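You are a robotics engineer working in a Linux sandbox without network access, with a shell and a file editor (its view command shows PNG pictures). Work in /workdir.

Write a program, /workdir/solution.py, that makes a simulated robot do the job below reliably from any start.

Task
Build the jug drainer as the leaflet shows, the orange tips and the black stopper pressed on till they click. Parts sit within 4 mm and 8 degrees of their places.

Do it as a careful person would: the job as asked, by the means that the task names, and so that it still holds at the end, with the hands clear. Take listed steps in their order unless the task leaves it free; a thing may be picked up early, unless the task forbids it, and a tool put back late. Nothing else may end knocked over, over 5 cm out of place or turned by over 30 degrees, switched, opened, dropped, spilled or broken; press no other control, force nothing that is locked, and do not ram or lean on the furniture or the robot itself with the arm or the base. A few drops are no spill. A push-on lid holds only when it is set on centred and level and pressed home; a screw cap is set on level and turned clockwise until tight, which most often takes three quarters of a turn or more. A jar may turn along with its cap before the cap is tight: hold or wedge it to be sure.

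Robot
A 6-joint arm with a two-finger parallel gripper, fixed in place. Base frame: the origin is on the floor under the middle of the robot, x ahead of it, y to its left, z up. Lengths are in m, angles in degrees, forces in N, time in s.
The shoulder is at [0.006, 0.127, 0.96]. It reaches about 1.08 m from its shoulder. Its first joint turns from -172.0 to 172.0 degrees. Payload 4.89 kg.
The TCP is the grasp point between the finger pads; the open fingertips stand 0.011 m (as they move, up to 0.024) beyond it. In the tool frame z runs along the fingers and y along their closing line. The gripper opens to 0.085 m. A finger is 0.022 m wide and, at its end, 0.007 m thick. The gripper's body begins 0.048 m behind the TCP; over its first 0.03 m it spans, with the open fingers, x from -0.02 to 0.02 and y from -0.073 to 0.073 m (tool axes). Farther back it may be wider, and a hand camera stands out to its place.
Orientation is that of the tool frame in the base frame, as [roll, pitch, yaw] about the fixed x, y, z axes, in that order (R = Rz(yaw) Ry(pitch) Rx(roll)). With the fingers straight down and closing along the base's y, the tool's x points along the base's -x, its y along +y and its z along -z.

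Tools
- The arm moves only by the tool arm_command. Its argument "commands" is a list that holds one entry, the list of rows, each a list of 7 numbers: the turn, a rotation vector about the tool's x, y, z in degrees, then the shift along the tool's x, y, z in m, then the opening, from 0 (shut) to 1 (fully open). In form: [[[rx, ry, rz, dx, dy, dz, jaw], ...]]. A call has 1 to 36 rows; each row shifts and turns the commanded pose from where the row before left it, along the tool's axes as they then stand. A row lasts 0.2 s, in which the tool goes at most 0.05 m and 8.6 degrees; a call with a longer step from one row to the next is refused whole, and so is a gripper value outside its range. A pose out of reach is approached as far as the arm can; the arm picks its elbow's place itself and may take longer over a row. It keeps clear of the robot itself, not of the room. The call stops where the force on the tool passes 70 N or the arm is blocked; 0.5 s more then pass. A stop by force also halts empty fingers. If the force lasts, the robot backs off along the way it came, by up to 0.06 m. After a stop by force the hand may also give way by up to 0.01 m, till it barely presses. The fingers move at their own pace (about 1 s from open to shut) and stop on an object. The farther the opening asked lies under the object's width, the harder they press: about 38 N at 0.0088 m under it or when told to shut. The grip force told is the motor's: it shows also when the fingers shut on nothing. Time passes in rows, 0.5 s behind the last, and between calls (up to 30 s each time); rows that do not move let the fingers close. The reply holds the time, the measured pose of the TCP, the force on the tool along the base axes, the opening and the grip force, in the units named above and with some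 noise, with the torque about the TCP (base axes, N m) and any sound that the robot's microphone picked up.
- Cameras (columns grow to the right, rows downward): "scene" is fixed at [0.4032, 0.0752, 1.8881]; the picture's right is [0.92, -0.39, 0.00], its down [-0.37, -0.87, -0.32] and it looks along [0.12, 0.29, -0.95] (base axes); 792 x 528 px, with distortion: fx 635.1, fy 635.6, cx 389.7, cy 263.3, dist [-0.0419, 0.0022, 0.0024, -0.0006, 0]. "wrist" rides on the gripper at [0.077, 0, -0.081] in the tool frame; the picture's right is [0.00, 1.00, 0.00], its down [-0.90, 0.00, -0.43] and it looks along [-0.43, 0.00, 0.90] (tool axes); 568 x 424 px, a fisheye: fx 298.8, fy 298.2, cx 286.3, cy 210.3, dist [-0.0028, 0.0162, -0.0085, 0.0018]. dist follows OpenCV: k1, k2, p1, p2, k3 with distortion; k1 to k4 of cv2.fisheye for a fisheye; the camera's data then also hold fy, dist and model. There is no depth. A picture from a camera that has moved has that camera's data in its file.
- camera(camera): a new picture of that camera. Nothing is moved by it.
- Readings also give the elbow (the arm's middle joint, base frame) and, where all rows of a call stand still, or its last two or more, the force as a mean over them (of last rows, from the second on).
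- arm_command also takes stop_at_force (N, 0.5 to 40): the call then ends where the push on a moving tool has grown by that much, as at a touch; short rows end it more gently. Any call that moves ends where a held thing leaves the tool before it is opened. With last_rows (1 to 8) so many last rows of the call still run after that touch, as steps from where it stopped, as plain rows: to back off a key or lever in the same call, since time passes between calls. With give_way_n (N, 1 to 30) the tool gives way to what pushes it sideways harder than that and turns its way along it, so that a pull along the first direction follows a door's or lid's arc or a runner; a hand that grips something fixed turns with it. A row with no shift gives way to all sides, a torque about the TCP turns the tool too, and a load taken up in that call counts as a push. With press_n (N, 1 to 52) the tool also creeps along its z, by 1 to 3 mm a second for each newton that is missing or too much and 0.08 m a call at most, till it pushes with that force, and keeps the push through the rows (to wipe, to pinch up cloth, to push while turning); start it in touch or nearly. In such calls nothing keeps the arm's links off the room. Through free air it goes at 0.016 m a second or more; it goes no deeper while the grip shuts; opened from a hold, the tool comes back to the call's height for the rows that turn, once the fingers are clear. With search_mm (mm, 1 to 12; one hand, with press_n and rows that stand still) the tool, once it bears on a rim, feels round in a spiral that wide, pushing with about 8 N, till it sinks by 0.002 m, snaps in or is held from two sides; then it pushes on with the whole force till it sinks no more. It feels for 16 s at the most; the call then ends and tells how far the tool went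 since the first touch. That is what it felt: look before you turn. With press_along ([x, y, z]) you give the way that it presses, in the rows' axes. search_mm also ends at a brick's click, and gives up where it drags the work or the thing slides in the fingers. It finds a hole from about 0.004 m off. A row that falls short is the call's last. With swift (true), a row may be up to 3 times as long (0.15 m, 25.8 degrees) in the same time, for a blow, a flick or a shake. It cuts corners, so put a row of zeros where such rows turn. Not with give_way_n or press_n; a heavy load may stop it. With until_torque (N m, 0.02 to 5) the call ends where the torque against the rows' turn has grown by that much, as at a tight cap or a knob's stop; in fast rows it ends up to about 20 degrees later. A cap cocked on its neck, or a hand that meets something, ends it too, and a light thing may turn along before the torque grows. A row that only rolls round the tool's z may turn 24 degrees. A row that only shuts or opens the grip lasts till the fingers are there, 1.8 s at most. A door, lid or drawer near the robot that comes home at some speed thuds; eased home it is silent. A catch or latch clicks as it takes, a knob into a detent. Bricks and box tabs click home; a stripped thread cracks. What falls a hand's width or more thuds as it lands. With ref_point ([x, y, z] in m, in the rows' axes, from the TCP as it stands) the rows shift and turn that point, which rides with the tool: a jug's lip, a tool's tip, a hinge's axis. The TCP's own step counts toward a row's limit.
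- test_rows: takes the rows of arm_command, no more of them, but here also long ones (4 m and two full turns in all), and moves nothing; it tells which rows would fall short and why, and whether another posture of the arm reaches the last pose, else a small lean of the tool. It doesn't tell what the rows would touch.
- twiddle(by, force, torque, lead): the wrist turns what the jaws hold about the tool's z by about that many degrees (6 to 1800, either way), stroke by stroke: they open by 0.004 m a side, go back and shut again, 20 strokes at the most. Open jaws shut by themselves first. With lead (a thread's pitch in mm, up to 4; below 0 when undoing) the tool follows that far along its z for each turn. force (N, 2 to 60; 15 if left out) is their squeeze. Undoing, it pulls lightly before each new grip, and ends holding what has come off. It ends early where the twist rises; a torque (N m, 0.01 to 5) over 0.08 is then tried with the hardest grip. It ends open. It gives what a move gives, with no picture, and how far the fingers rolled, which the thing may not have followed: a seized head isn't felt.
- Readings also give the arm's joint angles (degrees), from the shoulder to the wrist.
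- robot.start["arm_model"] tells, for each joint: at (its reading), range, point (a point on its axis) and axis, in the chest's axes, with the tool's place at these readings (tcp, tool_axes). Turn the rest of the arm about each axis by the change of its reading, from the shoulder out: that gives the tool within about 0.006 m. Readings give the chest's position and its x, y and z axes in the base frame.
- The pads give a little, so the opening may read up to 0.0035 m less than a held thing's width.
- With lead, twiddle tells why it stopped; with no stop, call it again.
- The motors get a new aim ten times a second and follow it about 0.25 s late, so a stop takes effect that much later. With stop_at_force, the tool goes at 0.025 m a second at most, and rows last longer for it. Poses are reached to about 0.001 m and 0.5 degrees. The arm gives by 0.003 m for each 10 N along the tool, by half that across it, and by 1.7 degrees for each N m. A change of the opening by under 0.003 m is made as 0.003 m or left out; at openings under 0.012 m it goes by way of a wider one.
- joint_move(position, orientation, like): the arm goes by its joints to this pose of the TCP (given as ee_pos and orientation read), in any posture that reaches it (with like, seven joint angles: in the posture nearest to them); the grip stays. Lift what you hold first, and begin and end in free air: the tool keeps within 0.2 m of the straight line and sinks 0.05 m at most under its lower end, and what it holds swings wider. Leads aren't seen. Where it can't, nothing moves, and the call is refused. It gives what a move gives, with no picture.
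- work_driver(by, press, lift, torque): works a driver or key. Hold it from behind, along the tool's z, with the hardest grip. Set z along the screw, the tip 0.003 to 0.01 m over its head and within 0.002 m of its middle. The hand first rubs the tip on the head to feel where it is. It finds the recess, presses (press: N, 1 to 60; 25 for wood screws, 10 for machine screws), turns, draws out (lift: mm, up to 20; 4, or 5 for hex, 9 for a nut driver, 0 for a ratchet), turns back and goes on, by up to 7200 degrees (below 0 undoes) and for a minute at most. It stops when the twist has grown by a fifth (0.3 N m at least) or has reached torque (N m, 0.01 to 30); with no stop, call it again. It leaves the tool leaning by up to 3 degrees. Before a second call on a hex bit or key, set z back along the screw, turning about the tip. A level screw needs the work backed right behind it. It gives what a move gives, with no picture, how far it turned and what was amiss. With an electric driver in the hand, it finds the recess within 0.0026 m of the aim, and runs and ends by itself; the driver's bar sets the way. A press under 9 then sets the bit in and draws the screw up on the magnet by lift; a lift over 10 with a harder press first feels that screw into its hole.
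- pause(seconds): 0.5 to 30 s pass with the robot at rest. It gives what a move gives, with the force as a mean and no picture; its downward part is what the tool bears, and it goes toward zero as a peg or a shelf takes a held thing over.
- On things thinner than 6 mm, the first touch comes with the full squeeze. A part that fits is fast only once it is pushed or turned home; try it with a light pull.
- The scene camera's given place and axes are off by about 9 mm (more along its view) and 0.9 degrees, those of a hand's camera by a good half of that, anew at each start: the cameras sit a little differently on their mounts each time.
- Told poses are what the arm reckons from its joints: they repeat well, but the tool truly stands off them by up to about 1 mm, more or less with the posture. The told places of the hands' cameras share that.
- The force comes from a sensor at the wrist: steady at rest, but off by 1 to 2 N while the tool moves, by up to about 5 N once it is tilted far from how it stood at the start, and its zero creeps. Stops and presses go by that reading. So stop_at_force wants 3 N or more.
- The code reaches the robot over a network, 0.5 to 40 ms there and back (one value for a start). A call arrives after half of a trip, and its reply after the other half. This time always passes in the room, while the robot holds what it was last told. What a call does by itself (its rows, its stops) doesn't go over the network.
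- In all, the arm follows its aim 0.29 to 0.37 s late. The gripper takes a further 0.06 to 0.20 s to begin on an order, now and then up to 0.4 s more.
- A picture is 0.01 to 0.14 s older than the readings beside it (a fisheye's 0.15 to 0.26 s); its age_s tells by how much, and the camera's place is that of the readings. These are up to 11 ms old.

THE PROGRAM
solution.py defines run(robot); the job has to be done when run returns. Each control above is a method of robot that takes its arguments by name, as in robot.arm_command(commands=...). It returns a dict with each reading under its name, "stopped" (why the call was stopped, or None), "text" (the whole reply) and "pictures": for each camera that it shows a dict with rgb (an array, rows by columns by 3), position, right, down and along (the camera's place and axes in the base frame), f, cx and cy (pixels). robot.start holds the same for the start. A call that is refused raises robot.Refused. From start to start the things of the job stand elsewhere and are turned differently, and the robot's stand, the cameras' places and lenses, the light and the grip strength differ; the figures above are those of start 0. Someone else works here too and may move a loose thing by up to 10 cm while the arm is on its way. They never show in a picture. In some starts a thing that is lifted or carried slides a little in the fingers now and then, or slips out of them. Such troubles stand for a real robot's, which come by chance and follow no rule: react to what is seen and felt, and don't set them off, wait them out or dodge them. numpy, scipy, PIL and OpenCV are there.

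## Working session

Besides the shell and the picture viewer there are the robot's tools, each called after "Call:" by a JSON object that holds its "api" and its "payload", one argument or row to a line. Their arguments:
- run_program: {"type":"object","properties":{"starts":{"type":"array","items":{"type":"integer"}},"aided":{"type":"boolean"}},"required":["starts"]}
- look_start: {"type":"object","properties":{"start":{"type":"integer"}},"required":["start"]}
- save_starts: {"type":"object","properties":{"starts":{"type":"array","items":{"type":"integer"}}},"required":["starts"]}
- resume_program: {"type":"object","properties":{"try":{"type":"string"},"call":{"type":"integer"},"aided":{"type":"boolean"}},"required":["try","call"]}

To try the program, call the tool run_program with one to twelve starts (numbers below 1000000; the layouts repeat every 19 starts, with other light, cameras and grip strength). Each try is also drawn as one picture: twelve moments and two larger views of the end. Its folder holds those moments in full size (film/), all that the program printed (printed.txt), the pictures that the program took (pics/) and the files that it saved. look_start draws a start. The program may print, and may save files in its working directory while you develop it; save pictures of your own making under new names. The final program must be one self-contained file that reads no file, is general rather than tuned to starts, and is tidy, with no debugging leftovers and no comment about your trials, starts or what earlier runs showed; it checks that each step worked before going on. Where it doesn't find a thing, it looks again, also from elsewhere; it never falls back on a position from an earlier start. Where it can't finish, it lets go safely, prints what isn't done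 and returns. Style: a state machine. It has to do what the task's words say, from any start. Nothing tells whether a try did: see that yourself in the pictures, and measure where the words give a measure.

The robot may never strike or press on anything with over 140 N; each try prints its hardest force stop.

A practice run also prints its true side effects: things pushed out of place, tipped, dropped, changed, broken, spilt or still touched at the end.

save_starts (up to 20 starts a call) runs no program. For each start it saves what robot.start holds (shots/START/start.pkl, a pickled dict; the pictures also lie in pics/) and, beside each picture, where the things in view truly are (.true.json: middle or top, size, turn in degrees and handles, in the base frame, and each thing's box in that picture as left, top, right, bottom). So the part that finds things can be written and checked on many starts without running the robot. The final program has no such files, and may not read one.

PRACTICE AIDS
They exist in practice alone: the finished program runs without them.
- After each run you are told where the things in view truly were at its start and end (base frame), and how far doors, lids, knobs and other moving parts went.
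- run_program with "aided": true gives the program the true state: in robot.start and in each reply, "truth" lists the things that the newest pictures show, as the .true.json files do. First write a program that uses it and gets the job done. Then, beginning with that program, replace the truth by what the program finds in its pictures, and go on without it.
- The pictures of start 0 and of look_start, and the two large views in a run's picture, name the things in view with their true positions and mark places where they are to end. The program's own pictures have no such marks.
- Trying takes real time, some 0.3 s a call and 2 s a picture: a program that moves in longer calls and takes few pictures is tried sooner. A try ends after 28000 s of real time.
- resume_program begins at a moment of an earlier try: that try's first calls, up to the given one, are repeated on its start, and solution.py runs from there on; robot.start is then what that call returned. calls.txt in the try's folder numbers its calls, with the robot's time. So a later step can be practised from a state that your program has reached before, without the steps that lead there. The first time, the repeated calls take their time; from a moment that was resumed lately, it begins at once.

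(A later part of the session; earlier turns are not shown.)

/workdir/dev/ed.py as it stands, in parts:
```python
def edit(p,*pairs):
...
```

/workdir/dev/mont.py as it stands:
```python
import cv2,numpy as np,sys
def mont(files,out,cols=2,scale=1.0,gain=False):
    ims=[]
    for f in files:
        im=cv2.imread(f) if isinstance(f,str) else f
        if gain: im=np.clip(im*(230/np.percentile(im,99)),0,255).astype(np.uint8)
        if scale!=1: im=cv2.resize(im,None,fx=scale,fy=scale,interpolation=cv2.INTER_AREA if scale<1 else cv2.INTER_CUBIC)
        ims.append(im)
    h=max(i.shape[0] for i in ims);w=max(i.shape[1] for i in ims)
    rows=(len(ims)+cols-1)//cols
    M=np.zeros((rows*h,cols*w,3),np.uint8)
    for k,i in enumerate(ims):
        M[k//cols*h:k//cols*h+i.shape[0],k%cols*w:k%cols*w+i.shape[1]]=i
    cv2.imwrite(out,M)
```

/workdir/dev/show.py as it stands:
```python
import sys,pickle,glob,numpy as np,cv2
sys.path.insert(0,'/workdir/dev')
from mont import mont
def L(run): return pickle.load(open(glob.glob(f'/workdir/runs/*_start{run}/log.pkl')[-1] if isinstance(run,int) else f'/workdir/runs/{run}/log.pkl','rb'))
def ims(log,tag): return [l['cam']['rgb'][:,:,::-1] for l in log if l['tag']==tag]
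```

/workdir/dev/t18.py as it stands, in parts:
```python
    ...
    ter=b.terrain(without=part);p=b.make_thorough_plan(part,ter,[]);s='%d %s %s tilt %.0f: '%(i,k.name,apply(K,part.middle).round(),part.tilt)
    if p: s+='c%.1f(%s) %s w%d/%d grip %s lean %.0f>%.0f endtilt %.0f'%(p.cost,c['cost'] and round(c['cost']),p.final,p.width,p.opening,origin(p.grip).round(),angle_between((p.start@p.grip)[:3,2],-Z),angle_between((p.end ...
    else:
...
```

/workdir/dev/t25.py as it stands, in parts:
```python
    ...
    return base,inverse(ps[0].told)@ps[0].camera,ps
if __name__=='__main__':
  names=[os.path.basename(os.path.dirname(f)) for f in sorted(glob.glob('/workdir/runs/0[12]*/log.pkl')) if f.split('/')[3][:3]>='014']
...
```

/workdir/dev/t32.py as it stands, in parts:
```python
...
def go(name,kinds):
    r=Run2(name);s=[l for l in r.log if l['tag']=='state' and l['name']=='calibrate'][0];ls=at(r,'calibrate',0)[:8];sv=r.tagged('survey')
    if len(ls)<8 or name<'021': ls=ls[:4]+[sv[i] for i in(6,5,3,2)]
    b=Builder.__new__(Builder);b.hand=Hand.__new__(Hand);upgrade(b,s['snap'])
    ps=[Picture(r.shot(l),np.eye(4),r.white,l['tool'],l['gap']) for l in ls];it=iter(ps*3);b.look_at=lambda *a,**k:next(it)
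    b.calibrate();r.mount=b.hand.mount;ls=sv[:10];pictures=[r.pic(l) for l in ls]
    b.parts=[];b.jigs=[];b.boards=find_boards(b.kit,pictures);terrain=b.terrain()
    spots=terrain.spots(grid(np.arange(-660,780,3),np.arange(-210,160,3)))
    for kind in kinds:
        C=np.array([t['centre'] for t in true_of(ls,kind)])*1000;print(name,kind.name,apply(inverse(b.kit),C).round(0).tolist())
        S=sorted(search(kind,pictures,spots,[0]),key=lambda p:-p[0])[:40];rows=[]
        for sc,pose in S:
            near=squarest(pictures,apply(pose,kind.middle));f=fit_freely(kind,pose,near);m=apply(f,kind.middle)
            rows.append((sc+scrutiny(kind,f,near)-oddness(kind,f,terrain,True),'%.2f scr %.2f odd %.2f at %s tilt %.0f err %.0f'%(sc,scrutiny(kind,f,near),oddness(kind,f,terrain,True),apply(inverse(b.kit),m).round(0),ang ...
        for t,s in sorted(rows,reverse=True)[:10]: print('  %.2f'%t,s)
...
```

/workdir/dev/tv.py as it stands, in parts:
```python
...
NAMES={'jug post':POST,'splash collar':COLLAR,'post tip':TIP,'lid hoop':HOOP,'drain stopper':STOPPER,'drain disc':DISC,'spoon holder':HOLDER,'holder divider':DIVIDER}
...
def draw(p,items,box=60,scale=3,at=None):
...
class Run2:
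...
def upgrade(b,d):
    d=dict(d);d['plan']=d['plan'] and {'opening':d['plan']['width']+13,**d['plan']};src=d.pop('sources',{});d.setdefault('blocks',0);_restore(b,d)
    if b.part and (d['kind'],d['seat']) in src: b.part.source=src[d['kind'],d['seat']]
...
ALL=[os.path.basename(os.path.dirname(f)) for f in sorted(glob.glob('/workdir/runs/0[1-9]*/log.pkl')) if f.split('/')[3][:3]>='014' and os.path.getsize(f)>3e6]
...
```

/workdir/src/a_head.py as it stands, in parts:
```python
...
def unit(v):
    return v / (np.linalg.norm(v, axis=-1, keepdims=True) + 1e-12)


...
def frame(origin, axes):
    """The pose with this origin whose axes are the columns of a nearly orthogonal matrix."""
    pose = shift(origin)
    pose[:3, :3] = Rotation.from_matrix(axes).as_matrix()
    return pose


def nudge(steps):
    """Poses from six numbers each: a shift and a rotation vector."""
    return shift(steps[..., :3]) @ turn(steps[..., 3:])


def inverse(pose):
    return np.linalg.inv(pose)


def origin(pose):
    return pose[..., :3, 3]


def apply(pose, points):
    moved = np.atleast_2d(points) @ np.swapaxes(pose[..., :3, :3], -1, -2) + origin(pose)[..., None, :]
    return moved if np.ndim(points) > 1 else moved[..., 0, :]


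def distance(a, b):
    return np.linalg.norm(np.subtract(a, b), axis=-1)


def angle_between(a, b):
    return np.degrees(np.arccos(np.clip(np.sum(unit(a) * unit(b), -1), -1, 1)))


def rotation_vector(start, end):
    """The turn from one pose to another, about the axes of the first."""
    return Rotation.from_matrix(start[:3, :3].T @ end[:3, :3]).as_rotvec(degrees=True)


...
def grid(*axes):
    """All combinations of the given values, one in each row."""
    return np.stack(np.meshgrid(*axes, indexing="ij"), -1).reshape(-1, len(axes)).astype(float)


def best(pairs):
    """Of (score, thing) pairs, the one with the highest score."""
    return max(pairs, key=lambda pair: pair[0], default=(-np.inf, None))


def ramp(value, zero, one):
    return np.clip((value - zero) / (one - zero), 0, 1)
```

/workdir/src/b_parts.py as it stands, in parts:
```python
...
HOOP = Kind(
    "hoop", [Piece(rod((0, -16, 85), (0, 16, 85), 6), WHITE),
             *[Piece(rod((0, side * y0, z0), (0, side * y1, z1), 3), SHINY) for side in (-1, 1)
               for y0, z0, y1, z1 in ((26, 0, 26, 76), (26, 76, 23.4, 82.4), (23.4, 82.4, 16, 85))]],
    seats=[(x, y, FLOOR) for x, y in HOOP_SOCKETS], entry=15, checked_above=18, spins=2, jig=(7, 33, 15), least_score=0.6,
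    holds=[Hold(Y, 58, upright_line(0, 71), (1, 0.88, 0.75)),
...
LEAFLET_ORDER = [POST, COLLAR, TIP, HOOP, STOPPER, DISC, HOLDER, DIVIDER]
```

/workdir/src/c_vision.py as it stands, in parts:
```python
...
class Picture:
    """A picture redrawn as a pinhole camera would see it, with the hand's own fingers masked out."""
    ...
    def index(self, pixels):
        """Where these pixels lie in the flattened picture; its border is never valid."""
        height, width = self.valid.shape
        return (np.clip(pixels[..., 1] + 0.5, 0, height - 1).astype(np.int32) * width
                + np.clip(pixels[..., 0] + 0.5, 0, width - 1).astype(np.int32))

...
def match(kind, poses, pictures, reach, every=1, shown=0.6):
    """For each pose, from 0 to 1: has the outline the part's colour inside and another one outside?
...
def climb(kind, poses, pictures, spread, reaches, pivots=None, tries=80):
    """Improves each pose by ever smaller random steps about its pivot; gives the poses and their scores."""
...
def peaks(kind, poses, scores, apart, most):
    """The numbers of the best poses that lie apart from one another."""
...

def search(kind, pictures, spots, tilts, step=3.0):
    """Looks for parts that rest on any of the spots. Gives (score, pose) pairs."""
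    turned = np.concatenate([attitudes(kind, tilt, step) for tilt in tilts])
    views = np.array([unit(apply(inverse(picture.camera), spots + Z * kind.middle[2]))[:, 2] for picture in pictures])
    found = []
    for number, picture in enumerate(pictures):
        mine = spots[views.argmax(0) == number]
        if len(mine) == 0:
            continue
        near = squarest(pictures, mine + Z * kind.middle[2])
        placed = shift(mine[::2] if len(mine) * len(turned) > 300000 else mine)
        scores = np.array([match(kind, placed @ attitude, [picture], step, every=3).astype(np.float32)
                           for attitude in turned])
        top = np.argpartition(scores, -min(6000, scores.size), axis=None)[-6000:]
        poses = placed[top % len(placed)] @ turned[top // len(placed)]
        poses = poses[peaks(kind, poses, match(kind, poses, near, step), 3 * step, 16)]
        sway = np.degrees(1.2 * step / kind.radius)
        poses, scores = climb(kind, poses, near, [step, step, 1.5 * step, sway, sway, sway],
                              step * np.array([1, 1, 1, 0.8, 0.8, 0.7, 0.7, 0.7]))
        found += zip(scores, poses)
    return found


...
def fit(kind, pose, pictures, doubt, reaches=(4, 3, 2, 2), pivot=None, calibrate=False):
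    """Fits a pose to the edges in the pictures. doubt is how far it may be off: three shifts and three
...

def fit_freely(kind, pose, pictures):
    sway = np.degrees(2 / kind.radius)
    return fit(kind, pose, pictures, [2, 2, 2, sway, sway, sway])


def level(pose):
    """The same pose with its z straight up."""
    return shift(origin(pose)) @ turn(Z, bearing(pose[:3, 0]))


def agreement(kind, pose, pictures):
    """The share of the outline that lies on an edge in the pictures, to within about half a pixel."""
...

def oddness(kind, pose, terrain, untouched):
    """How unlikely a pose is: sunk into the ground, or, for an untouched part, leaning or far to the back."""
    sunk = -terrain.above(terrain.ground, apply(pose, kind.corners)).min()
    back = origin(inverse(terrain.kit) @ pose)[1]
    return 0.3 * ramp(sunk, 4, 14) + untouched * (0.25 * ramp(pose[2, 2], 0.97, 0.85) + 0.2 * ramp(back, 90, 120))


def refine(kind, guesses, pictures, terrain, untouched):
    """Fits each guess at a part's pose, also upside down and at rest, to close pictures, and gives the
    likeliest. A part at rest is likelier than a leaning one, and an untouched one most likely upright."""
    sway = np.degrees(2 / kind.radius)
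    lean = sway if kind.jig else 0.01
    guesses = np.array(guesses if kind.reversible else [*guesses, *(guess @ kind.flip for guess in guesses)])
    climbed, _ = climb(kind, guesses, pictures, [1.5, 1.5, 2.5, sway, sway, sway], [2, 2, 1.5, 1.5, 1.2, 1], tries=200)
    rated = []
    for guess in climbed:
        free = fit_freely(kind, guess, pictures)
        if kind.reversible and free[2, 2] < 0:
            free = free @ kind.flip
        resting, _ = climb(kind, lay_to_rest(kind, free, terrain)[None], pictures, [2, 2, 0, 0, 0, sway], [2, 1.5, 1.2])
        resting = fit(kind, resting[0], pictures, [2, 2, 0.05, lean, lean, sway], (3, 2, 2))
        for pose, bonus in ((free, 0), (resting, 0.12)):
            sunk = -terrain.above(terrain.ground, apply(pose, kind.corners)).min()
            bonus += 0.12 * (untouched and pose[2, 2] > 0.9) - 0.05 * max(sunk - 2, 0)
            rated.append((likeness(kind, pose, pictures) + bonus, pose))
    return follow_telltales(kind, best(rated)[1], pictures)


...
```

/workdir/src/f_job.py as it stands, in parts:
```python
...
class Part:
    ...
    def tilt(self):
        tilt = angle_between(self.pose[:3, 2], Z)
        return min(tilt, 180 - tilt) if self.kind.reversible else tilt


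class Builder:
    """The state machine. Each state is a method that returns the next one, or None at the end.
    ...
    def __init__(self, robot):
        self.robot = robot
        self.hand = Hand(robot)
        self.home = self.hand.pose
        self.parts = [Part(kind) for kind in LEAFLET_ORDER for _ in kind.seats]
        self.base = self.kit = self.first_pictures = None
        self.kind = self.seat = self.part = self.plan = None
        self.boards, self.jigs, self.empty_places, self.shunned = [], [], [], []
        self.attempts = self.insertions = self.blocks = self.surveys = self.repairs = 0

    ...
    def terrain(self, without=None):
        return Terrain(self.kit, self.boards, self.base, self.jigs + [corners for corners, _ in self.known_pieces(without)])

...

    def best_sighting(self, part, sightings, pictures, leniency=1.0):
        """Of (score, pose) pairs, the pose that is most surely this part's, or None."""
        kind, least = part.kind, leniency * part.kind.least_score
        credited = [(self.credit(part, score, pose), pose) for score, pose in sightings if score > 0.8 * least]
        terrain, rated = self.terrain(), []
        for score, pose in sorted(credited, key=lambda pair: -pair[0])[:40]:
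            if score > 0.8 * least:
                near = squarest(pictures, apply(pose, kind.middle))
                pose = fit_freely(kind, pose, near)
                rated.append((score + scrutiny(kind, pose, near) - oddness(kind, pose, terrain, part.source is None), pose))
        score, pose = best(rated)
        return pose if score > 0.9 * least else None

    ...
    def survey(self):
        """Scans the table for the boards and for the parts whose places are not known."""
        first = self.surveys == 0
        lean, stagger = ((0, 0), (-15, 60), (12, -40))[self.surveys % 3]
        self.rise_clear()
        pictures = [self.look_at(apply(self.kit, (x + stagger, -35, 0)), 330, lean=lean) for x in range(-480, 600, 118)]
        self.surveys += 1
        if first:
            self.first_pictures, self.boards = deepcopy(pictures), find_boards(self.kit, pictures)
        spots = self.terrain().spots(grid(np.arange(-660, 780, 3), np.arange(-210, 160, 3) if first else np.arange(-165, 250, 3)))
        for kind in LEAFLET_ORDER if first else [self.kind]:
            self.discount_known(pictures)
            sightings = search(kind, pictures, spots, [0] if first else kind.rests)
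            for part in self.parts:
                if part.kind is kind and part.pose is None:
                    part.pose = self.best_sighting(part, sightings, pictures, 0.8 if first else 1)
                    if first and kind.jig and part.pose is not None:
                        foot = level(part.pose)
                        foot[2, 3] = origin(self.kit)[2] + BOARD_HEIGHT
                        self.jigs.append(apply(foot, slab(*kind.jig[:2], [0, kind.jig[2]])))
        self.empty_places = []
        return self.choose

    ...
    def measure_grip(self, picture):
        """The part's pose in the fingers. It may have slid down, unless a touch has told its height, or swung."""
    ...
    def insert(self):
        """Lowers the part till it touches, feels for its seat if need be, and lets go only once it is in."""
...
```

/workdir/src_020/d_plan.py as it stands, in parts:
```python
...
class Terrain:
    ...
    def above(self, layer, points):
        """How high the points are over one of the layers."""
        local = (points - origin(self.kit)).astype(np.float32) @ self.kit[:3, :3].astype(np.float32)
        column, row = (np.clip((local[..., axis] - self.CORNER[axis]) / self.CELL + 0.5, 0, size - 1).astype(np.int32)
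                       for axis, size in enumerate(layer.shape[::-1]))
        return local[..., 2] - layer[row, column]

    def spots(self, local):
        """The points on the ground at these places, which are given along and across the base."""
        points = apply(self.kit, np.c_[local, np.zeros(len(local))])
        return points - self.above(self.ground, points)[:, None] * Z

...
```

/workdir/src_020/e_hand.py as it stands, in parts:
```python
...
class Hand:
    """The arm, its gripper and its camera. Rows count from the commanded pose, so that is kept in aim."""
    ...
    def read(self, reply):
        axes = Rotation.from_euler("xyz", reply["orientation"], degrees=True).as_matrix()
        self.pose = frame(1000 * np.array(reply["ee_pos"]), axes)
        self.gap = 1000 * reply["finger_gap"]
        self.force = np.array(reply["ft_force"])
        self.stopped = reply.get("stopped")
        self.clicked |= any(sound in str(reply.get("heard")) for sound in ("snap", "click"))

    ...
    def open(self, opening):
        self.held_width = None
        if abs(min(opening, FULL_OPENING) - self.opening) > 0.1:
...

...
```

```bash
cd /workdir; python - <<'E'
import sys;sys.path.insert(0,'dev')
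from ed import edit
edit('src/c_vision.py',
('''def search(kind, pictures, spots, tilts, step=3.0):
    """Looks for parts that rest on any of the spots. Gives (score, pose) pairs."""''',
'''def freedoms(kind, step, play):
    """Shifts and turns that each move a part by about a step; with less play it keeps its height and tilt."""
    return step * np.array([1, 1, 1.5 * play, play, play, 1]) * np.repeat([1, np.degrees(1.2 / kind.radius)], 3)


def search(kind, pictures, spots, tilts, step=3.0, play=1.0):
    """Looks for parts that rest on any of the spots. Gives (score, pose) pairs."""'''),
('''        sway = np.degrees(1.2 * step / kind.radius)
        poses, scores = climb(kind, poses, near, [step, step, 1.5 * step, sway, sway, sway],
                              step * np.array([1, 1, 1, 0.8, 0.8, 0.7, 0.7, 0.7]))
''','''        reaches = step * np.array([1, 1, 1, 0.8, 0.8, 0.7, 0.7, 0.7])
        poses, scores = climb(kind, poses, near, freedoms(kind, step, play), reaches)
'''),
(('def fit_freely','def level('),''),
('free = fit_freely(kind, guess, pictures)','free = fit(kind, guess, pictures, freedoms(kind, 1.7, 1))'),
(('def oddness','def refine'),'''def oddness(kind, pose, terrain, untouched):
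    """How unlikely a pose is: sunk into the ground, or, for an untouched part, leaning or far to the back."""
    sunk = -terrain.above(terrain.ground, apply(pose, kind.corners)).min()
    back = origin(inverse(terrain.kit) @ pose)[1] - (60 if kind.jig else 0)
    return 0.3 * ramp(sunk, 4, 14) + untouched * (0.25 * ramp(pose[2, 2], 0.97, 0.85) + 0.2 * ramp(back, 100, 125))


'''))
edit('src/f_job.py',
('pictures, leniency=1.0):','pictures, leniency=1.0, play=1.0):'),
('pose = fit_freely(kind, pose, near)','pose = fit(kind, pose, near, freedoms(kind, 1.7, play))'),
('''            sightings = search(kind, pictures, spots, [0] if first else kind.rests)
''','''            sightings = search(kind, pictures, spots, tilts or kind.rests, play=play)
'''),
('''        for kind in LEAFLET_ORDER if first else [self.kind]:
''','''        kinds, tilts, leniency, play = (LEAFLET_ORDER, [0], 0.8, 0.15) if first else ([self.kind], None, 1, 1)
        for kind in kinds:
'''),
('pictures, 0.8 if first else 1)','pictures, leniency, play)'))
E
sed -i 's/search(kind,pictures,spots,\[0\])/search(kind,pictures,spots,[0],play=0.15)/; s/fit_freely(kind,pose,near)/fit(kind,pose,near,freedoms(kind,1.7,0.15))/' dev/t32.py
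grep -l fit_freely dev/*.py src/*
export OMP_NUM_THREADS=1 OPENBLAS_NUM_THREADS=1
(python dev/t32.py 015_start25 post; python dev/t32.py 017_start41 post)> /tmp/a0.txt & python dev/t32.py 016_start30 post divider; python dev/t32.py 020_start48 "drain disc" post; wait; cat /tmp/a0.txt
```

```text
016_start30 post [[-430.0, 50.0, 83.0], [-344.0, 46.0, 83.0], [-258.0, 43.0, 83.0]]
  0.85 0.68 scr 0.16 odd 0.00 at [-429.   50.   83.] tilt 0 err 1
  0.85 0.69 scr 0.16 odd 0.00 at [-429.   50.   83.] tilt 0 err 1
  0.83 0.67 scr 0.15 odd 0.00 at [-429.   50.   83.] tilt 0 err 1
  0.77 0.65 scr 0.12 odd 0.00 at [-344.   46.   83.] tilt 0 err 1
  0.77 0.66 scr 0.11 odd 0.00 at [-344.   46.   82.] tilt 0 err 1
  0.69 0.61 scr 0.09 odd 0.00 at [-258.   43.   83.] tilt 0 err 1
  0.69 0.61 scr 0.08 odd 0.00 at [-258.   43.   83.] tilt 0 err 1
  0.67 0.61 scr 0.06 odd 0.00 at [-258.   43.   83.] tilt 1 err 1
  0.29 0.41 scr -0.12 odd 0.00 at [-343.   56.   83.] tilt 0 err 10
  0.27 0.49 scr -0.22 odd 0.00 at [-354.   36.   84.] tilt 0 err 15
016_start30 divider [[335.0, 67.0, 53.0]]
  0.51 0.52 scr -0.01 odd 0.00 at [337.  68.  54.] tilt 1 err 3
  0.50 0.51 scr -0.01 odd 0.00 at [337.  68.  54.] tilt 1 err 3
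  0.49 0.50 scr -0.02 odd 0.00 at [337.  68.  55.] tilt 1 err 3
  0.40 0.41 scr -0.00 odd 0.00 at [337.  68.  53.] tilt 1 err 2
  0.40 0.37 scr 0.02 odd 0.00 at [337.  68.  54.] tilt 2 err 3
  0.32 0.31 scr 0.01 odd 0.00 at [336.  69.  54.] tilt 2 err 3
  0.16 0.35 scr -0.18 odd 0.00 at [336.  86.  54.] tilt 1 err 19
  0.11 0.32 scr -0.21 odd 0.00 at [335.  95.  55.] tilt 1 err 29
  0.09 0.31 scr -0.22 odd 0.00 at [342.  67.  54.] tilt 2 err 8
  0.05 0.26 scr -0.21 odd 0.00 at [324.  67.  54.] tilt 1 err 11
020_start48 drain disc [[397.0, -85.0, 21.0]]
  0.49 0.41 scr 0.09 odd 0.00 at [398. -85.  24.] tilt 1 err 3
  0.48 0.40 scr 0.08 odd 0.00 at [398. -85.  24.] tilt 1 err 3
  0.39 0.40 scr -0.02 odd 0.00 at [398. -85.  22.] tilt 1 err 2
  0.02 0.57 scr -0.35 odd 0.20 at [405. 166.  12.] tilt 6 err 251
  -0.06 0.51 scr -0.37 odd 0.20 at [658. 133.  14.] tilt 3 err 339
  -0.08 0.49 scr -0.37 odd 0.20 at [659. 135.  12.] tilt 4 err 342
  -0.13 0.47 scr -0.41 odd 0.20 at [660. 135.  12.] tilt 2 err 342
  -0.14 0.48 scr -0.42 odd 0.20 at [659. 134.  13.] tilt 2 err 341
  -0.14 0.49 scr -0.43 odd 0.20 at [659. 134.  13.] tilt 3 err 341
  -0.18 0.36 scr -0.51 odd 0.03 at [665. 104.  13.] tilt 3 err 328
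020_start48 post [[-432.0, 68.0, 83.0], [-346.0, 73.0, 83.0], [-260.0, 78.0, 83.0]]
  0.66 0.55 scr 0.11 odd 0.00 at [-432.   68.   83.] tilt 0 err 1
  0.65 0.54 scr 0.11 odd 0.00 at [-432.   68.   83.] tilt 0 err 1
  0.64 0.54 scr 0.10 odd 0.00 at [-432.   68.   83.] tilt 0 err 1
  0.62 0.52 scr 0.10 odd 0.00 at [-431.   68.   82.] tilt 0 err 1
  0.55 0.49 scr 0.06 odd 0.00 at [-260.   77.   83.] tilt 0 err 1
  0.51 0.50 scr 0.01 odd 0.00 at [-346.   73.   84.] tilt 1 err 0
  0.45 0.43 scr 0.02 odd 0.00 at [-260.   77.   83.] tilt 0 err 1
  0.39 0.42 scr -0.03 odd 0.00 at [-344.   85.   84.] tilt 0 err 12
  0.29 0.39 scr -0.09 odd 0.00 at [-261.   90.   83.] tilt 0 err 13
  0.17 0.43 scr -0.25 odd 0.00 at [-348.   60.   85.] tilt 0 err 13
015_start25 post [[-456.0, 70.0, 83.0], [-371.0, 69.0, 83.0], [-285.0, 69.0, 83.0]]
  0.87 0.67 scr 0.21 odd 0.00 at [-456.   69.   84.] tilt 0 err 1
  0.87 0.66 scr 0.21 odd 0.00 at [-285.   68.   83.] tilt 0 err 1
  0.86 0.67 scr 0.20 odd 0.00 at [-285.   68.   83.] tilt 0 err 1
  0.85 0.65 scr 0.20 odd 0.00 at [-456.   69.   84.] tilt 0 err 2
  0.69 0.50 scr 0.19 odd 0.00 at [-456.   69.   84.] tilt 0 err 1
  0.67 0.58 scr 0.10 odd 0.00 at [-371.   69.   83.] tilt 0 err 1
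  0.51 0.59 scr -0.08 odd 0.00 at [-301.  -96.   84.] tilt 1 err 165
  0.51 0.59 scr -0.08 odd 0.00 at [-301.  -96.   83.] tilt 1 err 165
  0.46 0.55 scr -0.09 odd 0.00 at [-384.  -95.   83.] tilt 1 err 165
  0.46 0.56 scr -0.10 odd 0.00 at [-384.  -95.   83.] tilt 1 err 165
017_start41 post [[-443.0, 123.0, 84.0], [-359.0, 103.0, 84.0], [-275.0, 84.0, 84.0]]
  0.77 0.64 scr 0.13 odd 0.00 at [-443.  123.   82.] tilt 0 err 2
  0.76 0.63 scr 0.13 odd 0.00 at [-443.  123.   83.] tilt 1 err 1
  0.66 0.55 scr 0.12 odd 0.00 at [-442.  122.   83.] tilt 0 err 1
  0.66 0.57 scr 0.09 odd 0.00 at [-275.   83.   82.] tilt 1 err 2
  0.63 0.53 scr 0.09 odd 0.00 at [-442.  122.   83.] tilt 0 err 1
  0.62 0.55 scr 0.06 odd 0.00 at [-443.  123.   85.] tilt 1 err 1
  0.61 0.59 scr 0.02 odd 0.00 at [-359.  102.   83.] tilt 0 err 2
  0.58 0.54 scr 0.04 odd 0.00 at [-275.   83.   83.] tilt 0 err 1
  0.57 0.54 scr 0.03 odd 0.00 at [-275.   83.   83.] tilt 0 err 1
  0.56 0.52 scr 0.03 odd 0.00 at [-275.   83.   84.] tilt 0 err 1
```

```bash
cd /workdir; export OMP_NUM_THREADS=1 OPENBLAS_NUM_THREADS=1
(timeout 570 python dev/t15.py 0 > /tmp/a0.txt 2>&1 &) ; timeout 570 python dev/t15.py 1 > /tmp/a1.txt 2>&1; sleep 5;  cat /tmp/a0.txt /tmp/a1.txt | sed 's/base.* a / /' | sort | awk '{printf "%s %s %s %s %s %s %s | ", $1,$3,$5,$6,$7,$8,$9}'
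```

```text
014_start1 0.65 31s []    | 014_start11 0.59 32s []    | 014_start2 0.57 30s []    | 014_start4 0.61 29s []    | 014_start7 0.60 29s []    | 014_start8 0.59 28s []    | 015_start20 0.60 31s []    | 015_start21 0.62 29s []    | 015_start23 0.63 30s []    | 015_start24 0.59 28s []    | 015_start25 0.64 29s []    | 015_start26 0.57 29s []    | 015_start27 0.63 28s []    | 016_start28 0.62 28s []    | 016_start30 0.59 28s []    | 016_start35 0.63 28s []    | 016_start38 0.58 28s []    | 017_start40 0.60 28s []    | 017_start41 0.55 27s []    | 017_start42 0.60 27s []    | 017_start43 0.64 28s []    | 017_start44 0.60 27s []    | 017_start45 0.55 27s []    | 017_start46 0.62 27s []    | 020_start47 0.62 28s []    | 020_start48 0.56 26s []    | 020_start49 0.07 26s []    | 020_start50 0.61 27s []    | 020_start51 0.62 26s []    | 020_start52 0.63 26s []    | 
```

```bash
cd /workdir; cat > dev/t33.py <<'E'
import glob,re,sys
for f in sorted(glob.glob('/workdir/runs/0[1-9]*/o.txt')):
    n=f.split('/')[3]
    if n<sys.argv[1]: continue
    L=open(f).read().split('\n');o=[]
    for i,l in enumerate(L):
        if l.startswith('ALIGN') and sys.argv[2] in l:
            s=[x for x in L[i+1:i+4] if 'slip' in x]
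            if s:
                v=[float(x) for x in re.findall(r'-?\d+\.\d*',s[0])]
                o.append('%s:%s/%.0f(%.1f,%.1f)'%(l.split()[2],l.split()[-1],v[2],v[3],v[4]))
    print(n,' '.join(o))
E
python dev/t33.py 015 hoop; cat dev/t24.py
```

```text
015_start20 
015_start21 
015_start23 621:0/-5(-0.0,0.5) 627:0/3(-0.0,-2.4)
015_start24 878:0/-0(0.0,0.0) 931:1/-1(0.0,-0.0) 935:1/0(0.0,-0.9) 965:2/2(-0.0,3.6) 973:2/-1(0.0,4.0) 1002:2/-0(-0.0,-0.7)
015_start25 402:0/-0(0.0,-1.0) 453:1/2(0.0,-1.0)
015_start26 503:0/-1(0.0,-1.2) 532:1/-0(0.0,0.6) 559:2/0(0.0,0.4)
015_start27 410:0/0(0.0,-0.0) 460:1/-3(0.0,0.0) 487:2/1(0.1,-0.5)
016_start28 310:0/-1(0.0,-0.7) 337:1/-3(0.0,-0.1) 364:2/2(0.0,-0.2)
016_start30 312:0/2(-0.0,0.5) 339:1/1(-0.0,0.2) 366:2/2(0.0,0.3)
016_start35 313:0/-0(0.0,0.5) 340:1/1(-0.0,0.2) 367:2/2(0.0,-0.2)
016_start38 302:0/0(-0.0,0.8) 329:1/3(0.1,3.2) 337:1/0(0.1,2.1) 366:2/0(-0.0,1.0)
017_start40 314:0/-0(0.0,0.0) 318:0/-1(0.1,-6.1) 351:1/1(0.0,1.0) 378:2/0(0.0,-0.1)
017_start41 553:0/2(0.0,-1.0) 580:1/-0(0.0,0.1) 630:2/2(0.0,3.9) 638:2/-1(-0.0,1.5)
017_start42 410:0/-1(0.0,0.2) 472:0/-2(0.0,0.2) 499:1/-0(0.0,-0.5)
017_start43 405:0/-1(0.0,-0.0) 431:1/0(0.1,-1.1) 462:2/2(0.0,-0.1) 466:2/-1(0.1,-1.1) 853:0/-1(0.0,0.3) 880:1/-1(0.0,0.0) 907:2/1(0.0,3.5) 913:2/0(0.0,3.2)
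017_start44 
017_start45 436:0/1(0.0,-0.4) 463:1/-3(0.0,0.4) 490:2/2(0.0,-0.0)
017_start46 411:0/-1(0.0,-0.2) 438:1/0(0.0,0.1) 465:2/-0(0.0,0.1)
020_start47 317:0/-12(0.1,0.2) 343:1/-3(0.0,1.0) 370:2/0(0.0,0.5)
020_start48 
020_start49 402:0/1(0.1,-0.8) 431:1/-1(0.0,0.2) 435:1/-0(0.0,1.0) 464:2/-1(1.5,-0.2)
020_start50 599:1/-1(-0.0,-0.7) 697:2/-4(-0.0,8.2) 736:2/-0(0.9,4.1) 744:2/1(0.9,3.6) 815:2/-0(0.0,0.1)
020_start51 313:0/2(0.0,-0.6) 317:0/-0(0.1,-0.4) 346:1/-1(0.0,5.7) 354:1/-1(-0.0,5.8) 415:1/-1(-1.1,3.2) 421:1/-1(-1.1,3.7) 427:1/-1(-0.1,4.4) 564:1/-2(-1.8,-0.8) 572:1/-2(-4.5,-0.2) 621:2/-1(-0.0,0.2)
020_start52 404:0/1(0.0,0.2) 477:1/-2(0.0,0.1) 511:2/-0(0.0,0.1) 785:0/-2(1.5,-0.3) 789:0/-1(1.5,0.3) 826:0/-12(-0.0,0.0) 830:0/0(-2.1,0.1) 836:0/-0(-2.1,-0.8) 872:0/-0(-0.0,-0.0) 876:0/-0(-0.1,-0.2) 880:0/-0(-1.0,-0.8) 918:0/-1(-1.4,1.1)
020_start53 336:0/0(0.0,0.0) 363:1/2(0.0,-1.5) 494:2/-1(1.0,-1.6) 502:2/-0(1.9,-4.8) 562:2/0(0.0,0.5) 566:2/0(-1.2,0.5)
# show align pictures with the grip that was measured: run calls...
exec(open('/workdir/dev/tv.py').read())
r=Run2(sys.argv[1]);ims=[]
for c in map(int,sys.argv[2:]):
    l=at(r,'align',c)[0];b=state(r,'align',c);p=r.pic(l);b.hand.pose=l['tool'];k=b.kind
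    T=b.measure_grip(p);old=l['tool']@inverse(b.plan.grip)
    t=min([t for t in l['truth'] if NAMES.get(t['name']) is k],key=lambda t:distance(np.array(t['centre'])*1000,apply(T,k.middle)))
    print(c,'meas tilt %.1f old %.1f true %s'%(angle_between(T[:3,2],Z),angle_between(old[:3,2],Z),t['tilt']),'err in tool',(apply(T,k.middle)-np.array(t['centre'])*1000)@l['tool'][:3,:3],'yaw',bearing(T[:3,0]).round(1),t['yaw'])
    ims.append(draw(p,[(k,T),(BASE,b.base)],130,2.4,at=apply(T,k.middle)))
while len(ims)%3: ims.append(ims[0]*0)
cv2.imwrite('/workdir/view/a.png',np.vstack([np.hstack(ims[i:i+3]) for i in range(0,len(ims),3)]))
```

```bash
cd /workdir; cat > dev/t34.py <<'E'
# hoop grip measurement against the truth, over all align pictures
exec(open('/workdir/dev/tv.py').read())
import os
if not os.path.exists('/tmp/hoopcases.pkl'):
    C=[]
    for n in ALL:
        r=Run2(n)
        S=[l for l in r.log if l['tag']=='state' and l['name']=='align' and l['snap']['kind']=='hoop']
        for s in S:
            ls=[]
            for l in r.log[[id(x) for x in r.log].index(id(s))+1:]:
                if l['tag']!='align': break
                ls.append(l)
            for i,l in enumerate(ls): C.append(dict(run=n,l=l,snap=s['snap'],round=i,mount=r.mount,white=r.white))
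    pickle.dump(C,open('/tmp/hoopcases.pkl','wb'))
C=pickle.load(open('/tmp/hoopcases.pkl','rb'))
def case(c):
    l=c['l'];b=Builder.__new__(Builder);b.hand=Hand.__new__(Hand);upgrade(b,c['snap']);s=dict(l['cam']);s['rgb']=cv2.imdecode(s['png'],1)
    p=Picture(s,c['mount'],c['white'],l['tool'],l['gap']);b.hand.pose=l['tool']
    old=l['tool']@inverse(b.plan.grip)
    t=min([t for t in l['truth'] if NAMES.get(t['name']) is HOOP],key=lambda t:distance(np.array(t['centre'])*1000,apply(old,HOOP.middle)))
    return b,p,old,t
if __name__=='__main__' and len(sys.argv)>1:
    E=[]
    for i,c in enumerate(C):
        if c['snap']['insertions'] or c['round']: continue
        b,p,old,t=case(c);T=b.measure_grip(p);e=(apply(T,HOOP.middle)-np.array(t['centre'])*1000)@T[:3,:3]
        d=angle_between(T[:3,2],Z)-t['tilt'];E.append(np.r_[e,d])
        if abs(d)>1.2 or abs(e[:2]).max()>1.5: print(i,c['run'],c['l']['call'],'w',b.plan.width,'meas %.1f old %.1f true %s'%(angle_between(T[:3,2],Z),angle_between(old[:3,2],Z),t['tilt']),e,'lean %.0f'%angle_between(c['l']['tool'][:3,2],-Z))
    print(len(E),np.sqrt(np.mean(np.square(E),0)))
E
export OMP_NUM_THREADS=1 OPENBLAS_NUM_THREADS=1; python dev/t34.py go
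```

```text
15 015_start20 418 w 58 meas 2.9 old 0.3 true 0 [-0.26 -0.76  1.28] lean 0
17 015_start23 622 w 58 meas 1.7 old 0.2 true 6 [ -3.61   0.07 -16.54] lean 53
21 015_start24 879 w 58 meas 1.2 old 0.3 true 0 [-0.43  0.33 -0.81] lean 0
22 015_start24 932 w 58 meas 0.7 old 0.3 true 2 [-1.87  1.14 -3.64] lean 60
35 015_start26 533 w 58 meas 1.5 old 0.1 true 0 [0.3  0.15 2.01] lean 0
39 015_start27 488 w 58 meas 1.5 old 0.0 true 0 [-0.07  0.38  2.27] lean 0
40 016_start28 311 w 58 meas 0.6 old 0.2 true 0 [ 2.61  0.87 -1.25] lean 0
44 016_start30 340 w 58 meas 0.3 old 0.1 true 0 [-1.56  0.09  2.75] lean 0
49 016_start38 303 w 58 meas 1.4 old 0.2 true 0 [ 0.09 -0.03  0.4 ] lean 0
54 016_start38 367 w 58 meas 1.4 old 0.1 true 0 [0.56 0.06 1.1 ] lean 0
64 017_start41 631 w 58 meas 1.7 old 0.1 true 0 [-0.57 -0.24 -0.89] lean 0
69 017_start42 411 w 58 meas 1.5 old 0.1 true 7 [-4.56  0.14 -1.29] lean 45
82 017_start43 854 w 58 meas 1.6 old 0.2 true 0 [-1.63 -0.25  2.11] lean 0
84 017_start43 908 w 58 meas 1.7 old 0.2 true 0 [-1.05  0.41  0.13] lean 0
101 020_start50 563 w 58 meas 3.0 old 0.1 true 3 [ 1.93 -1.32  1.18] lean 60
105 020_start50 698 w 58 meas 3.7 old 0.4 true 3 [ 1.83  0.29 -4.38] lean 60
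108 020_start50 737 w 58 meas 0.2 old 0.1 true 2 [1.49 0.56 0.05] lean 52
112 020_start50 816 w 58 meas 1.1 old 0.1 true 1 [ 1.78 -0.38  2.28] lean 53
119 020_start51 416 w 58 meas 3.1 old 0.4 true 0 [ 2.83 -0.21  0.91] lean 45
124 020_start51 565 w 58 meas 1.4 old 0.0 true 1 [1.94 0.28 1.4 ] lean 53
131 020_start52 478 w 58 meas 0.3 old 0.2 true 2 [ 0.61 -0.34 -3.9 ] lean 60
133 020_start52 786 w 58 meas 1.5 old 0.1 true 3 [ 4.95 -0.25 -1.92] lean 0
135 020_start52 827 w 58 meas 1.6 old 0.1 true 21 [  0.37  -0.51 -27.13] lean 45
139 020_start52 873 w 58 meas 0.4 old 0.3 true 17 [11.34 -0.5  -2.88] lean 53
143 020_start52 919 w 58 meas 5.0 old 0.2 true 10 [ 6.63 -1.87  1.45] lean 60
89 [1.84 0.49 3.93 2.98]
```

```bash
cd /workdir; cat > dev/t35.py <<'E'
import sys;A=sys.argv[1:];sys.argv=sys.argv[:1]
exec(open('/workdir/dev/t34.py').read())
ims=[]
for i in map(int,A):
    c=C[i];b,p,old,t=case(c);T=b.measure_grip(p);print(i,rotation_vector(old,T),(apply(T,HOOP.middle)-apply(old,HOOP.middle))@old[:3,:3],t['tilt'],(np.array(t['centre'])*1000-apply(old,HOOP.middle))@old[:3,:3])
    ims.append(draw(p,[(HOOP,T)],100,2.6,at=apply(T,HOOP.middle*0.6)))
while len(ims)%3: ims.append(ims[0]*0)
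cv2.imwrite('/workdir/view/a.png',np.vstack([np.hstack(ims[i:i+3]) for i in range(0,len(ims),3)]))
E
python dev/t35.py 15 35 40 64 17 69
```

```text
15 [0.   2.94 0.01] [-0.4  -0.02  1.5 ] 0 [-0.21  0.73  0.21]
35 [-1.48 -0.5   0.01] [ 0.06 -0.18  1.49] 0 [-0.22 -0.39 -0.52]
40 [ 0.01 -0.57 -0.  ] [-0.14  0.01 -0.77] 0 [-2.76 -0.86  0.45]
64 [ 1.49  0.76 -0.01] [-0.22  0.21 -0.57] 0 [0.37 0.43 0.31]
17 [-1.5   0.04 -0.  ] [ -0.15  -0.39 -16.32] 6 [ 3.48 -0.03  0.21]
69 [-1.48 -0.2   0.01] [ 0.15 -0.68 -2.12] 7 [ 4.71 -0.78 -0.81]
```

View /workdir/view/a.png

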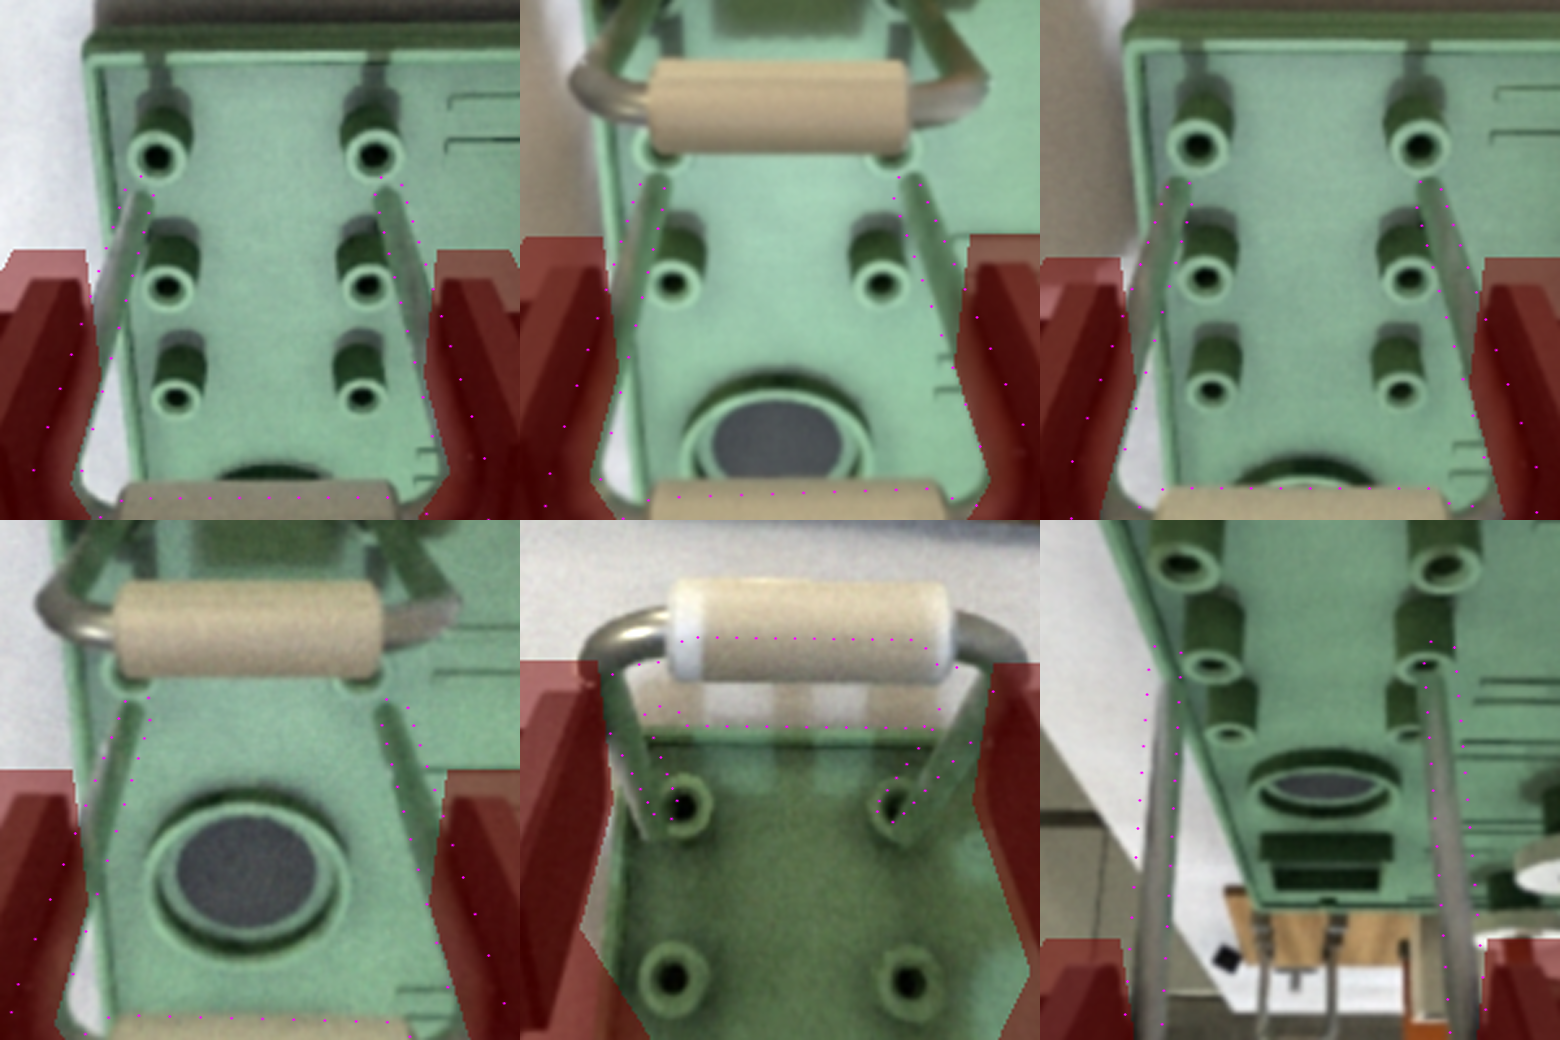

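```bash
cd /workdir; cat > dev/t36.py <<'E'
import sys;A=sys.argv[1:];sys.argv=sys.argv[:1]
exec(open('/workdir/dev/t34.py').read())
def mg(b,picture,K=6,reach=2.5,pri=(40,1,300,80,80,1),doubt=(0.15,0.05,0.3,1/3,1,0.1),xs=np.arange(-9,9.1,1.5),w2=1.0,rs=(3,2,2)):
    hand=b.hand;kind=b.kind
    sideways = unit(hand.pose[:3, 1] * (1, 1, 0))
    pivot = frame(apply(hand.pose, 10 * Z), np.c_[np.cross(sideways, Z), sideways, Z])
    slides = [0] if b.insertions else np.arange(-18, 2, 1.5)
    slips = grid([-2, 0, 2], [0], slides, xs, np.arange(-15, 15.1, 0.5), [0])
    poses = pivot @ nudge(slips) @ inverse(pivot) @ hand.pose @ inverse(b.plan.grip)
    prior=(abs(slips) / pri).sum(1)
    scores = match(kind, poses, [picture], reach, shown=0.15) - prior
    sway = np.degrees(0.25 / kind.radius);d=np.array(doubt)*[1,1,1,sway,sway,1]
    ch=peaks(kind,poses,scores,1.2,K)+([int(prior.argmin())] if K>1 else [])
    R=[]
    for n in ch:
        f=fit(kind,poses[n],[picture],d,rs,pivot);R.append((scores[n]+w2*(agreement(kind,f,[picture])-prior[n]),f))
    return best(R)[1]
V={'A':dict(K=1),'A1.5':dict(K=1,reach=1.5),'C':dict(K=8),'C1.5':dict(K=8,reach=1.5),'D':dict(K=8,reach=1.5,pri=(40,1,300,30,80,1)),'E':dict(K=16,reach=2,pri=(40,1,300,30,80,1),doubt=(0.15,0.05,0.5,1,2,0.1)),'F':dict(K=16,reach=2,pri=(40,1,300,30,80,1),w2=2,rs=(2,2))}
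res={k:[] for k in V};info=[]
for i,c in enumerate(C):
    if c['round'] or i%2!=int(A[0]): continue
    b,p,old,t=case(c);tc=np.array(t['centre'])*1000;info.append((i,b.insertions,angle_between(c['l']['tool'][:3,2],-Z),t['tilt']))
    for k,v in list(V.items())+[('none',None)]:
        T=mg(b,p,**v) if v else old;e=(apply(T,HOOP.middle)-tc)@T[:3,:3];res.setdefault(k,[]).append(np.r_[e,angle_between(T[:3,2],Z)-t['tilt']])
pickle.dump((info,res),open('/tmp/r%s.pkl'%A[0],'wb'))
E
cat > dev/t37.py <<'E'
import pickle,numpy as np
np.set_printoptions(precision=2,suppress=True,linewidth=200)
a,b=[pickle.load(open('/tmp/r%d.pkl'%i,'rb')) for i in(0,1)];info=np.array(a[0]+b[0])
G={'upright first':(info[:,1]==0)&(info[:,2]<20),'leaning first':(info[:,1]==0)&(info[:,2]>=20),'again':info[:,1]>0}
for g,m in G.items():
    print(g,m.sum())
    for k in a[1]:
        E=np.array(a[1][k]+b[1][k])[m];print('  %-5s'%k,'mean abs',abs(E).mean(0),'bad',int(((abs(E[:,3])>1.6)|(abs(E[:,0])>2)|(abs(E[:,2])>4)).sum()))
E
export OMP_NUM_THREADS=1 OPENBLAS_NUM_THREADS=1; python dev/t36.py 0 & python dev/t36.py 1; wait; python dev/t37.py
```

```text
upright first 72
  A     mean abs [0.63 0.33 1.37 0.61] bad 8
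  A1.5  mean abs [0.64 0.34 0.95 0.63] bad 7
  C     mean abs [0.57 0.33 0.83 0.52] bad 4
  C1.5  mean abs [0.55 0.33 0.61 0.51] bad 2
  D     mean abs [0.56 0.33 0.58 0.52] bad 2
  E     mean abs [0.54 0.33 0.66 0.45] bad 1
  F     mean abs [0.54 0.34 0.57 0.5 ] bad 2
  none  mean abs [0.65 0.34 1.15 0.5 ] bad 6
leaning first 17
  A     mean abs [2.58 0.56 4.21 3.69] bad 9
  A1.5  mean abs [2.41 0.5  3.66 4.  ] bad 11
  C     mean abs [2.32 0.41 3.83 4.08] bad 8
  C1.5  mean abs [2.12 0.42 3.64 3.49] bad 7
  D     mean abs [2.3  0.46 3.86 4.27] bad 10
  E     mean abs [2.47 0.41 3.79 3.91] bad 7
  F     mean abs [2.49 0.42 2.99 4.36] bad 12
  none  mean abs [2.43 0.45 1.94 4.72] bad 12
again 22
  A     mean abs [2.74 0.51 1.31 5.17] bad 14
  A1.5  mean abs [2.59 0.42 1.34 4.78] bad 14
  C     mean abs [2.45 0.42 1.41 4.63] bad 13
  C1.5  mean abs [2.2  0.36 1.35 4.44] bad 13
  D     mean abs [2.23 0.43 1.37 4.65] bad 14
  E     mean abs [2.22 0.39 1.38 4.84] bad 13
  F     mean abs [2.18 0.39 1.37 4.62] bad 13
  none  mean abs [2.57 0.43 1.32 6.  ] bad 18
```

```bash
cd /workdir; cat > dev/t38.py <<'E'
import pickle,numpy as np
np.set_printoptions(precision=1,suppress=True,linewidth=200)
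a,b=[pickle.load(open('/tmp/r%d.pkl'%i,'rb')) for i in(0,1)];info=np.array(a[0]+b[0]);C=pickle.load(open('/tmp/hoopcases.pkl','rb'))
E=np.array(a[1]['E']+b[1]['E']);N=np.array(a[1]['none']+b[1]['none'])
for j in np.argsort(info[:,0]):
    i=info[j]
    if i[1]>0 or i[2]>=20: c=C[int(i[0])];print(int(i[0]),c['run'],c['l']['call'],'ins %d lean %.0f true tilt %d'%tuple(i[1:]),'E',E[j],'none',N[j])
E
python dev/t38.py
```

```text
8 014_start2 490 ins 0 lean 60 true tilt 2 E [ 0.9 -0.5  1.5 -1.7] none [ 1.  -0.7  2.  -1.8]
17 015_start23 622 ins 0 lean 53 true tilt 6 E [ -3.6   0.1 -15.   -5.1] none [-3.5  0.  -0.2 -5.8]
19 015_start23 628 ins 1 lean 53 true tilt 5 E [ 0.   0.2 -0.3 -1.9] none [-1.2  0.2 -0.9 -4.6]
22 015_start24 932 ins 0 lean 60 true tilt 2 E [-1.9  1.2 -1.1 -1.5] none [-2.2  1.1 -0.5 -1.7]
23 015_start24 936 ins 1 lean 60 true tilt 2 E [-2.6  1.  -0.2 -1.6] none [-2.6  1.1 -0.2 -1.8]
28 015_start24 974 ins 1 lean 4 true tilt 3 E [-0.1  0.2  0.1 -0.1] none [ 0.3  0.2 -0.7 -2.6]
53 016_start38 338 ins 1 lean 3 true tilt 3 E [ 0.6  0.1  0.8 -1.7] none [ 0.8  0.1  0.1 -2.9]
57 017_start40 319 ins 1 lean 0 true tilt 1 E [-0.2  0.4  0.2 -0.9] none [-0.2  0.3  0.4 -0.7]
67 017_start41 639 ins 1 lean 4 true tilt 4 E [-0.5 -0.  -0.8 -0.5] none [ 0.1 -0.  -0.7 -3.7]
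69 017_start42 411 ins 0 lean 45 true tilt 7 E [-4.2  0.8 -1.  -6. ] none [-4.7  0.8  0.8 -6.9]
74 017_start43 406 ins 0 lean 53 true tilt 1 E [ 0.8  0.2  1.8 -0.4] none [ 0.8  0.2  2.4 -0.7]
79 017_start43 467 ins 1 lean 0 true tilt 0 E [-0.8  0.3  0.2  0.2] none [-0.9  0.3 -0.5  0.1]
86 017_start43 914 ins 1 lean 4 true tilt 2 E [-0.5  0.1  1.  -1. ] none [-0.4  0.1  0.4 -1.8]
99 020_start49 436 ins 1 lean 0 true tilt 0 E [0.5 0.2 0.5 0.4] none [2.4 0.1 0.1 0.2]
101 020_start50 563 ins 0 lean 60 true tilt 3 E [ 1.2 -0.5  2.4 -1.3] none [ 1.8 -0.5  4.3 -2.9]
105 020_start50 698 ins 0 lean 60 true tilt 3 E [ 1.8  0.3 -2.2 -1.1] none [ 1.4  0.2  1.8 -2.6]
108 020_start50 737 ins 0 lean 52 true tilt 2 E [ 1.7  0.6  0.8 -1.6] none [ 1.5  0.6  1.4 -1.9]
111 020_start50 745 ins 1 lean 57 true tilt 6 E [ 3.   1.1  0.6 -2.9] none [ 3.6  1.1  0.3 -5.7]
112 020_start50 816 ins 0 lean 53 true tilt 1 E [ 1.6 -0.3  1.9 -0.1] none [ 0.9 -0.4  3.2 -0.9]
114 020_start51 318 ins 1 lean 0 true tilt 0 E [ 0.3 -0.4  0.9  0.3] none [ 0.2 -0.5  0.8  0.2]
118 020_start51 355 ins 1 lean 6 true tilt 5 E [ 1.   0.3  0.5 -0.7] none [ 1.8  0.3 -0.4 -4.9]
119 020_start51 416 ins 0 lean 45 true tilt 0 E [1.5 0.3 2.2 0.4] none [1.6 0.3 2.  0.4]
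121 020_start51 422 ins 1 lean 48 true tilt 4 E [ 2.2 -0.4  0.2 -2.1] none [ 2.9 -0.3 -0.3 -3.9]
122 020_start51 428 ins 2 lean 49 true tilt 6 E [ 3.   0.3 -1.8 -3.8] none [ 3.8  0.3 -2.6 -5.6]
124 020_start51 565 ins 0 lean 53 true tilt 1 E [1.2 0.3 0.3 0.2] none [ 1.6  0.3  0.2 -1. ]
127 020_start51 573 ins 1 lean 52 true tilt 3 E [ 1.6 -0.4  0.3 -2.6] none [ 1.9 -0.5 -0.9 -3. ]
131 020_start52 478 ins 0 lean 60 true tilt 2 E [ 0.7 -0.3 -1.3 -1.5] none [ 0.7 -0.4  0.4 -1.8]
134 020_start52 790 ins 1 lean 2 true tilt 2 E [ 4.5 -0.3 -0.6 -1.8] none [ 4.6 -0.3  0.  -2. ]
135 020_start52 827 ins 0 lean 45 true tilt 21 E [  0.2  -0.5 -29.  -19.3] none [  0.4  -0.5 -10.5 -20.9]
136 020_start52 831 ins 1 lean 45 true tilt 21 E [  1.3  -0.5  -8.4 -20.5] none [  1.5  -0.5  -8.8 -20.8]
138 020_start52 837 ins 2 lean 45 true tilt 21 E [  1.3  -1.   -7.9 -20.4] none [  1.5  -1.   -8.2 -21. ]
139 020_start52 873 ins 0 lean 53 true tilt 17 E [ 11.5  -0.4  -1.6 -16.1] none [ 11.3  -0.5  -0.4 -16.7]
140 020_start52 877 ins 1 lean 53 true tilt 20 E [ 12.6  -1.1  -1.6 -19.6] none [ 12.7  -1.   -0.6 -19.9]
141 020_start52 881 ins 2 lean 53 true tilt 20 E [ 11.5   0.   -1.8 -17.7] none [ 12.2  -0.6  -1.  -19.9]
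143 020_start52 919 ins 0 lean 60 true tilt 10 E [ 8.5 -0.1 -0.4 -6.8] none [ 7.4 -0.   0.3 -9.8]
148 020_start53 495 ins 0 lean 53 true tilt 4 E [ 0.3  0.2  1.1 -3.4] none [ 0.2  0.1  1.4 -3.8]
151 020_start53 503 ins 1 lean 54 true tilt 6 E [-0.7 -0.2  1.5 -5.4] none [-0.8 -0.1  0.5 -5.8]
154 020_start53 563 ins 0 lean 38 true tilt 1 E [ 0.2 -0.5  0.9  0.3] none [ 0.1 -1.1  1.3 -0.8]
155 020_start53 567 ins 1 lean 37 true tilt 1 E [ 0.1 -0.3  0.2 -0.5] none [-0.  -0.5  0.6 -0.9]
```

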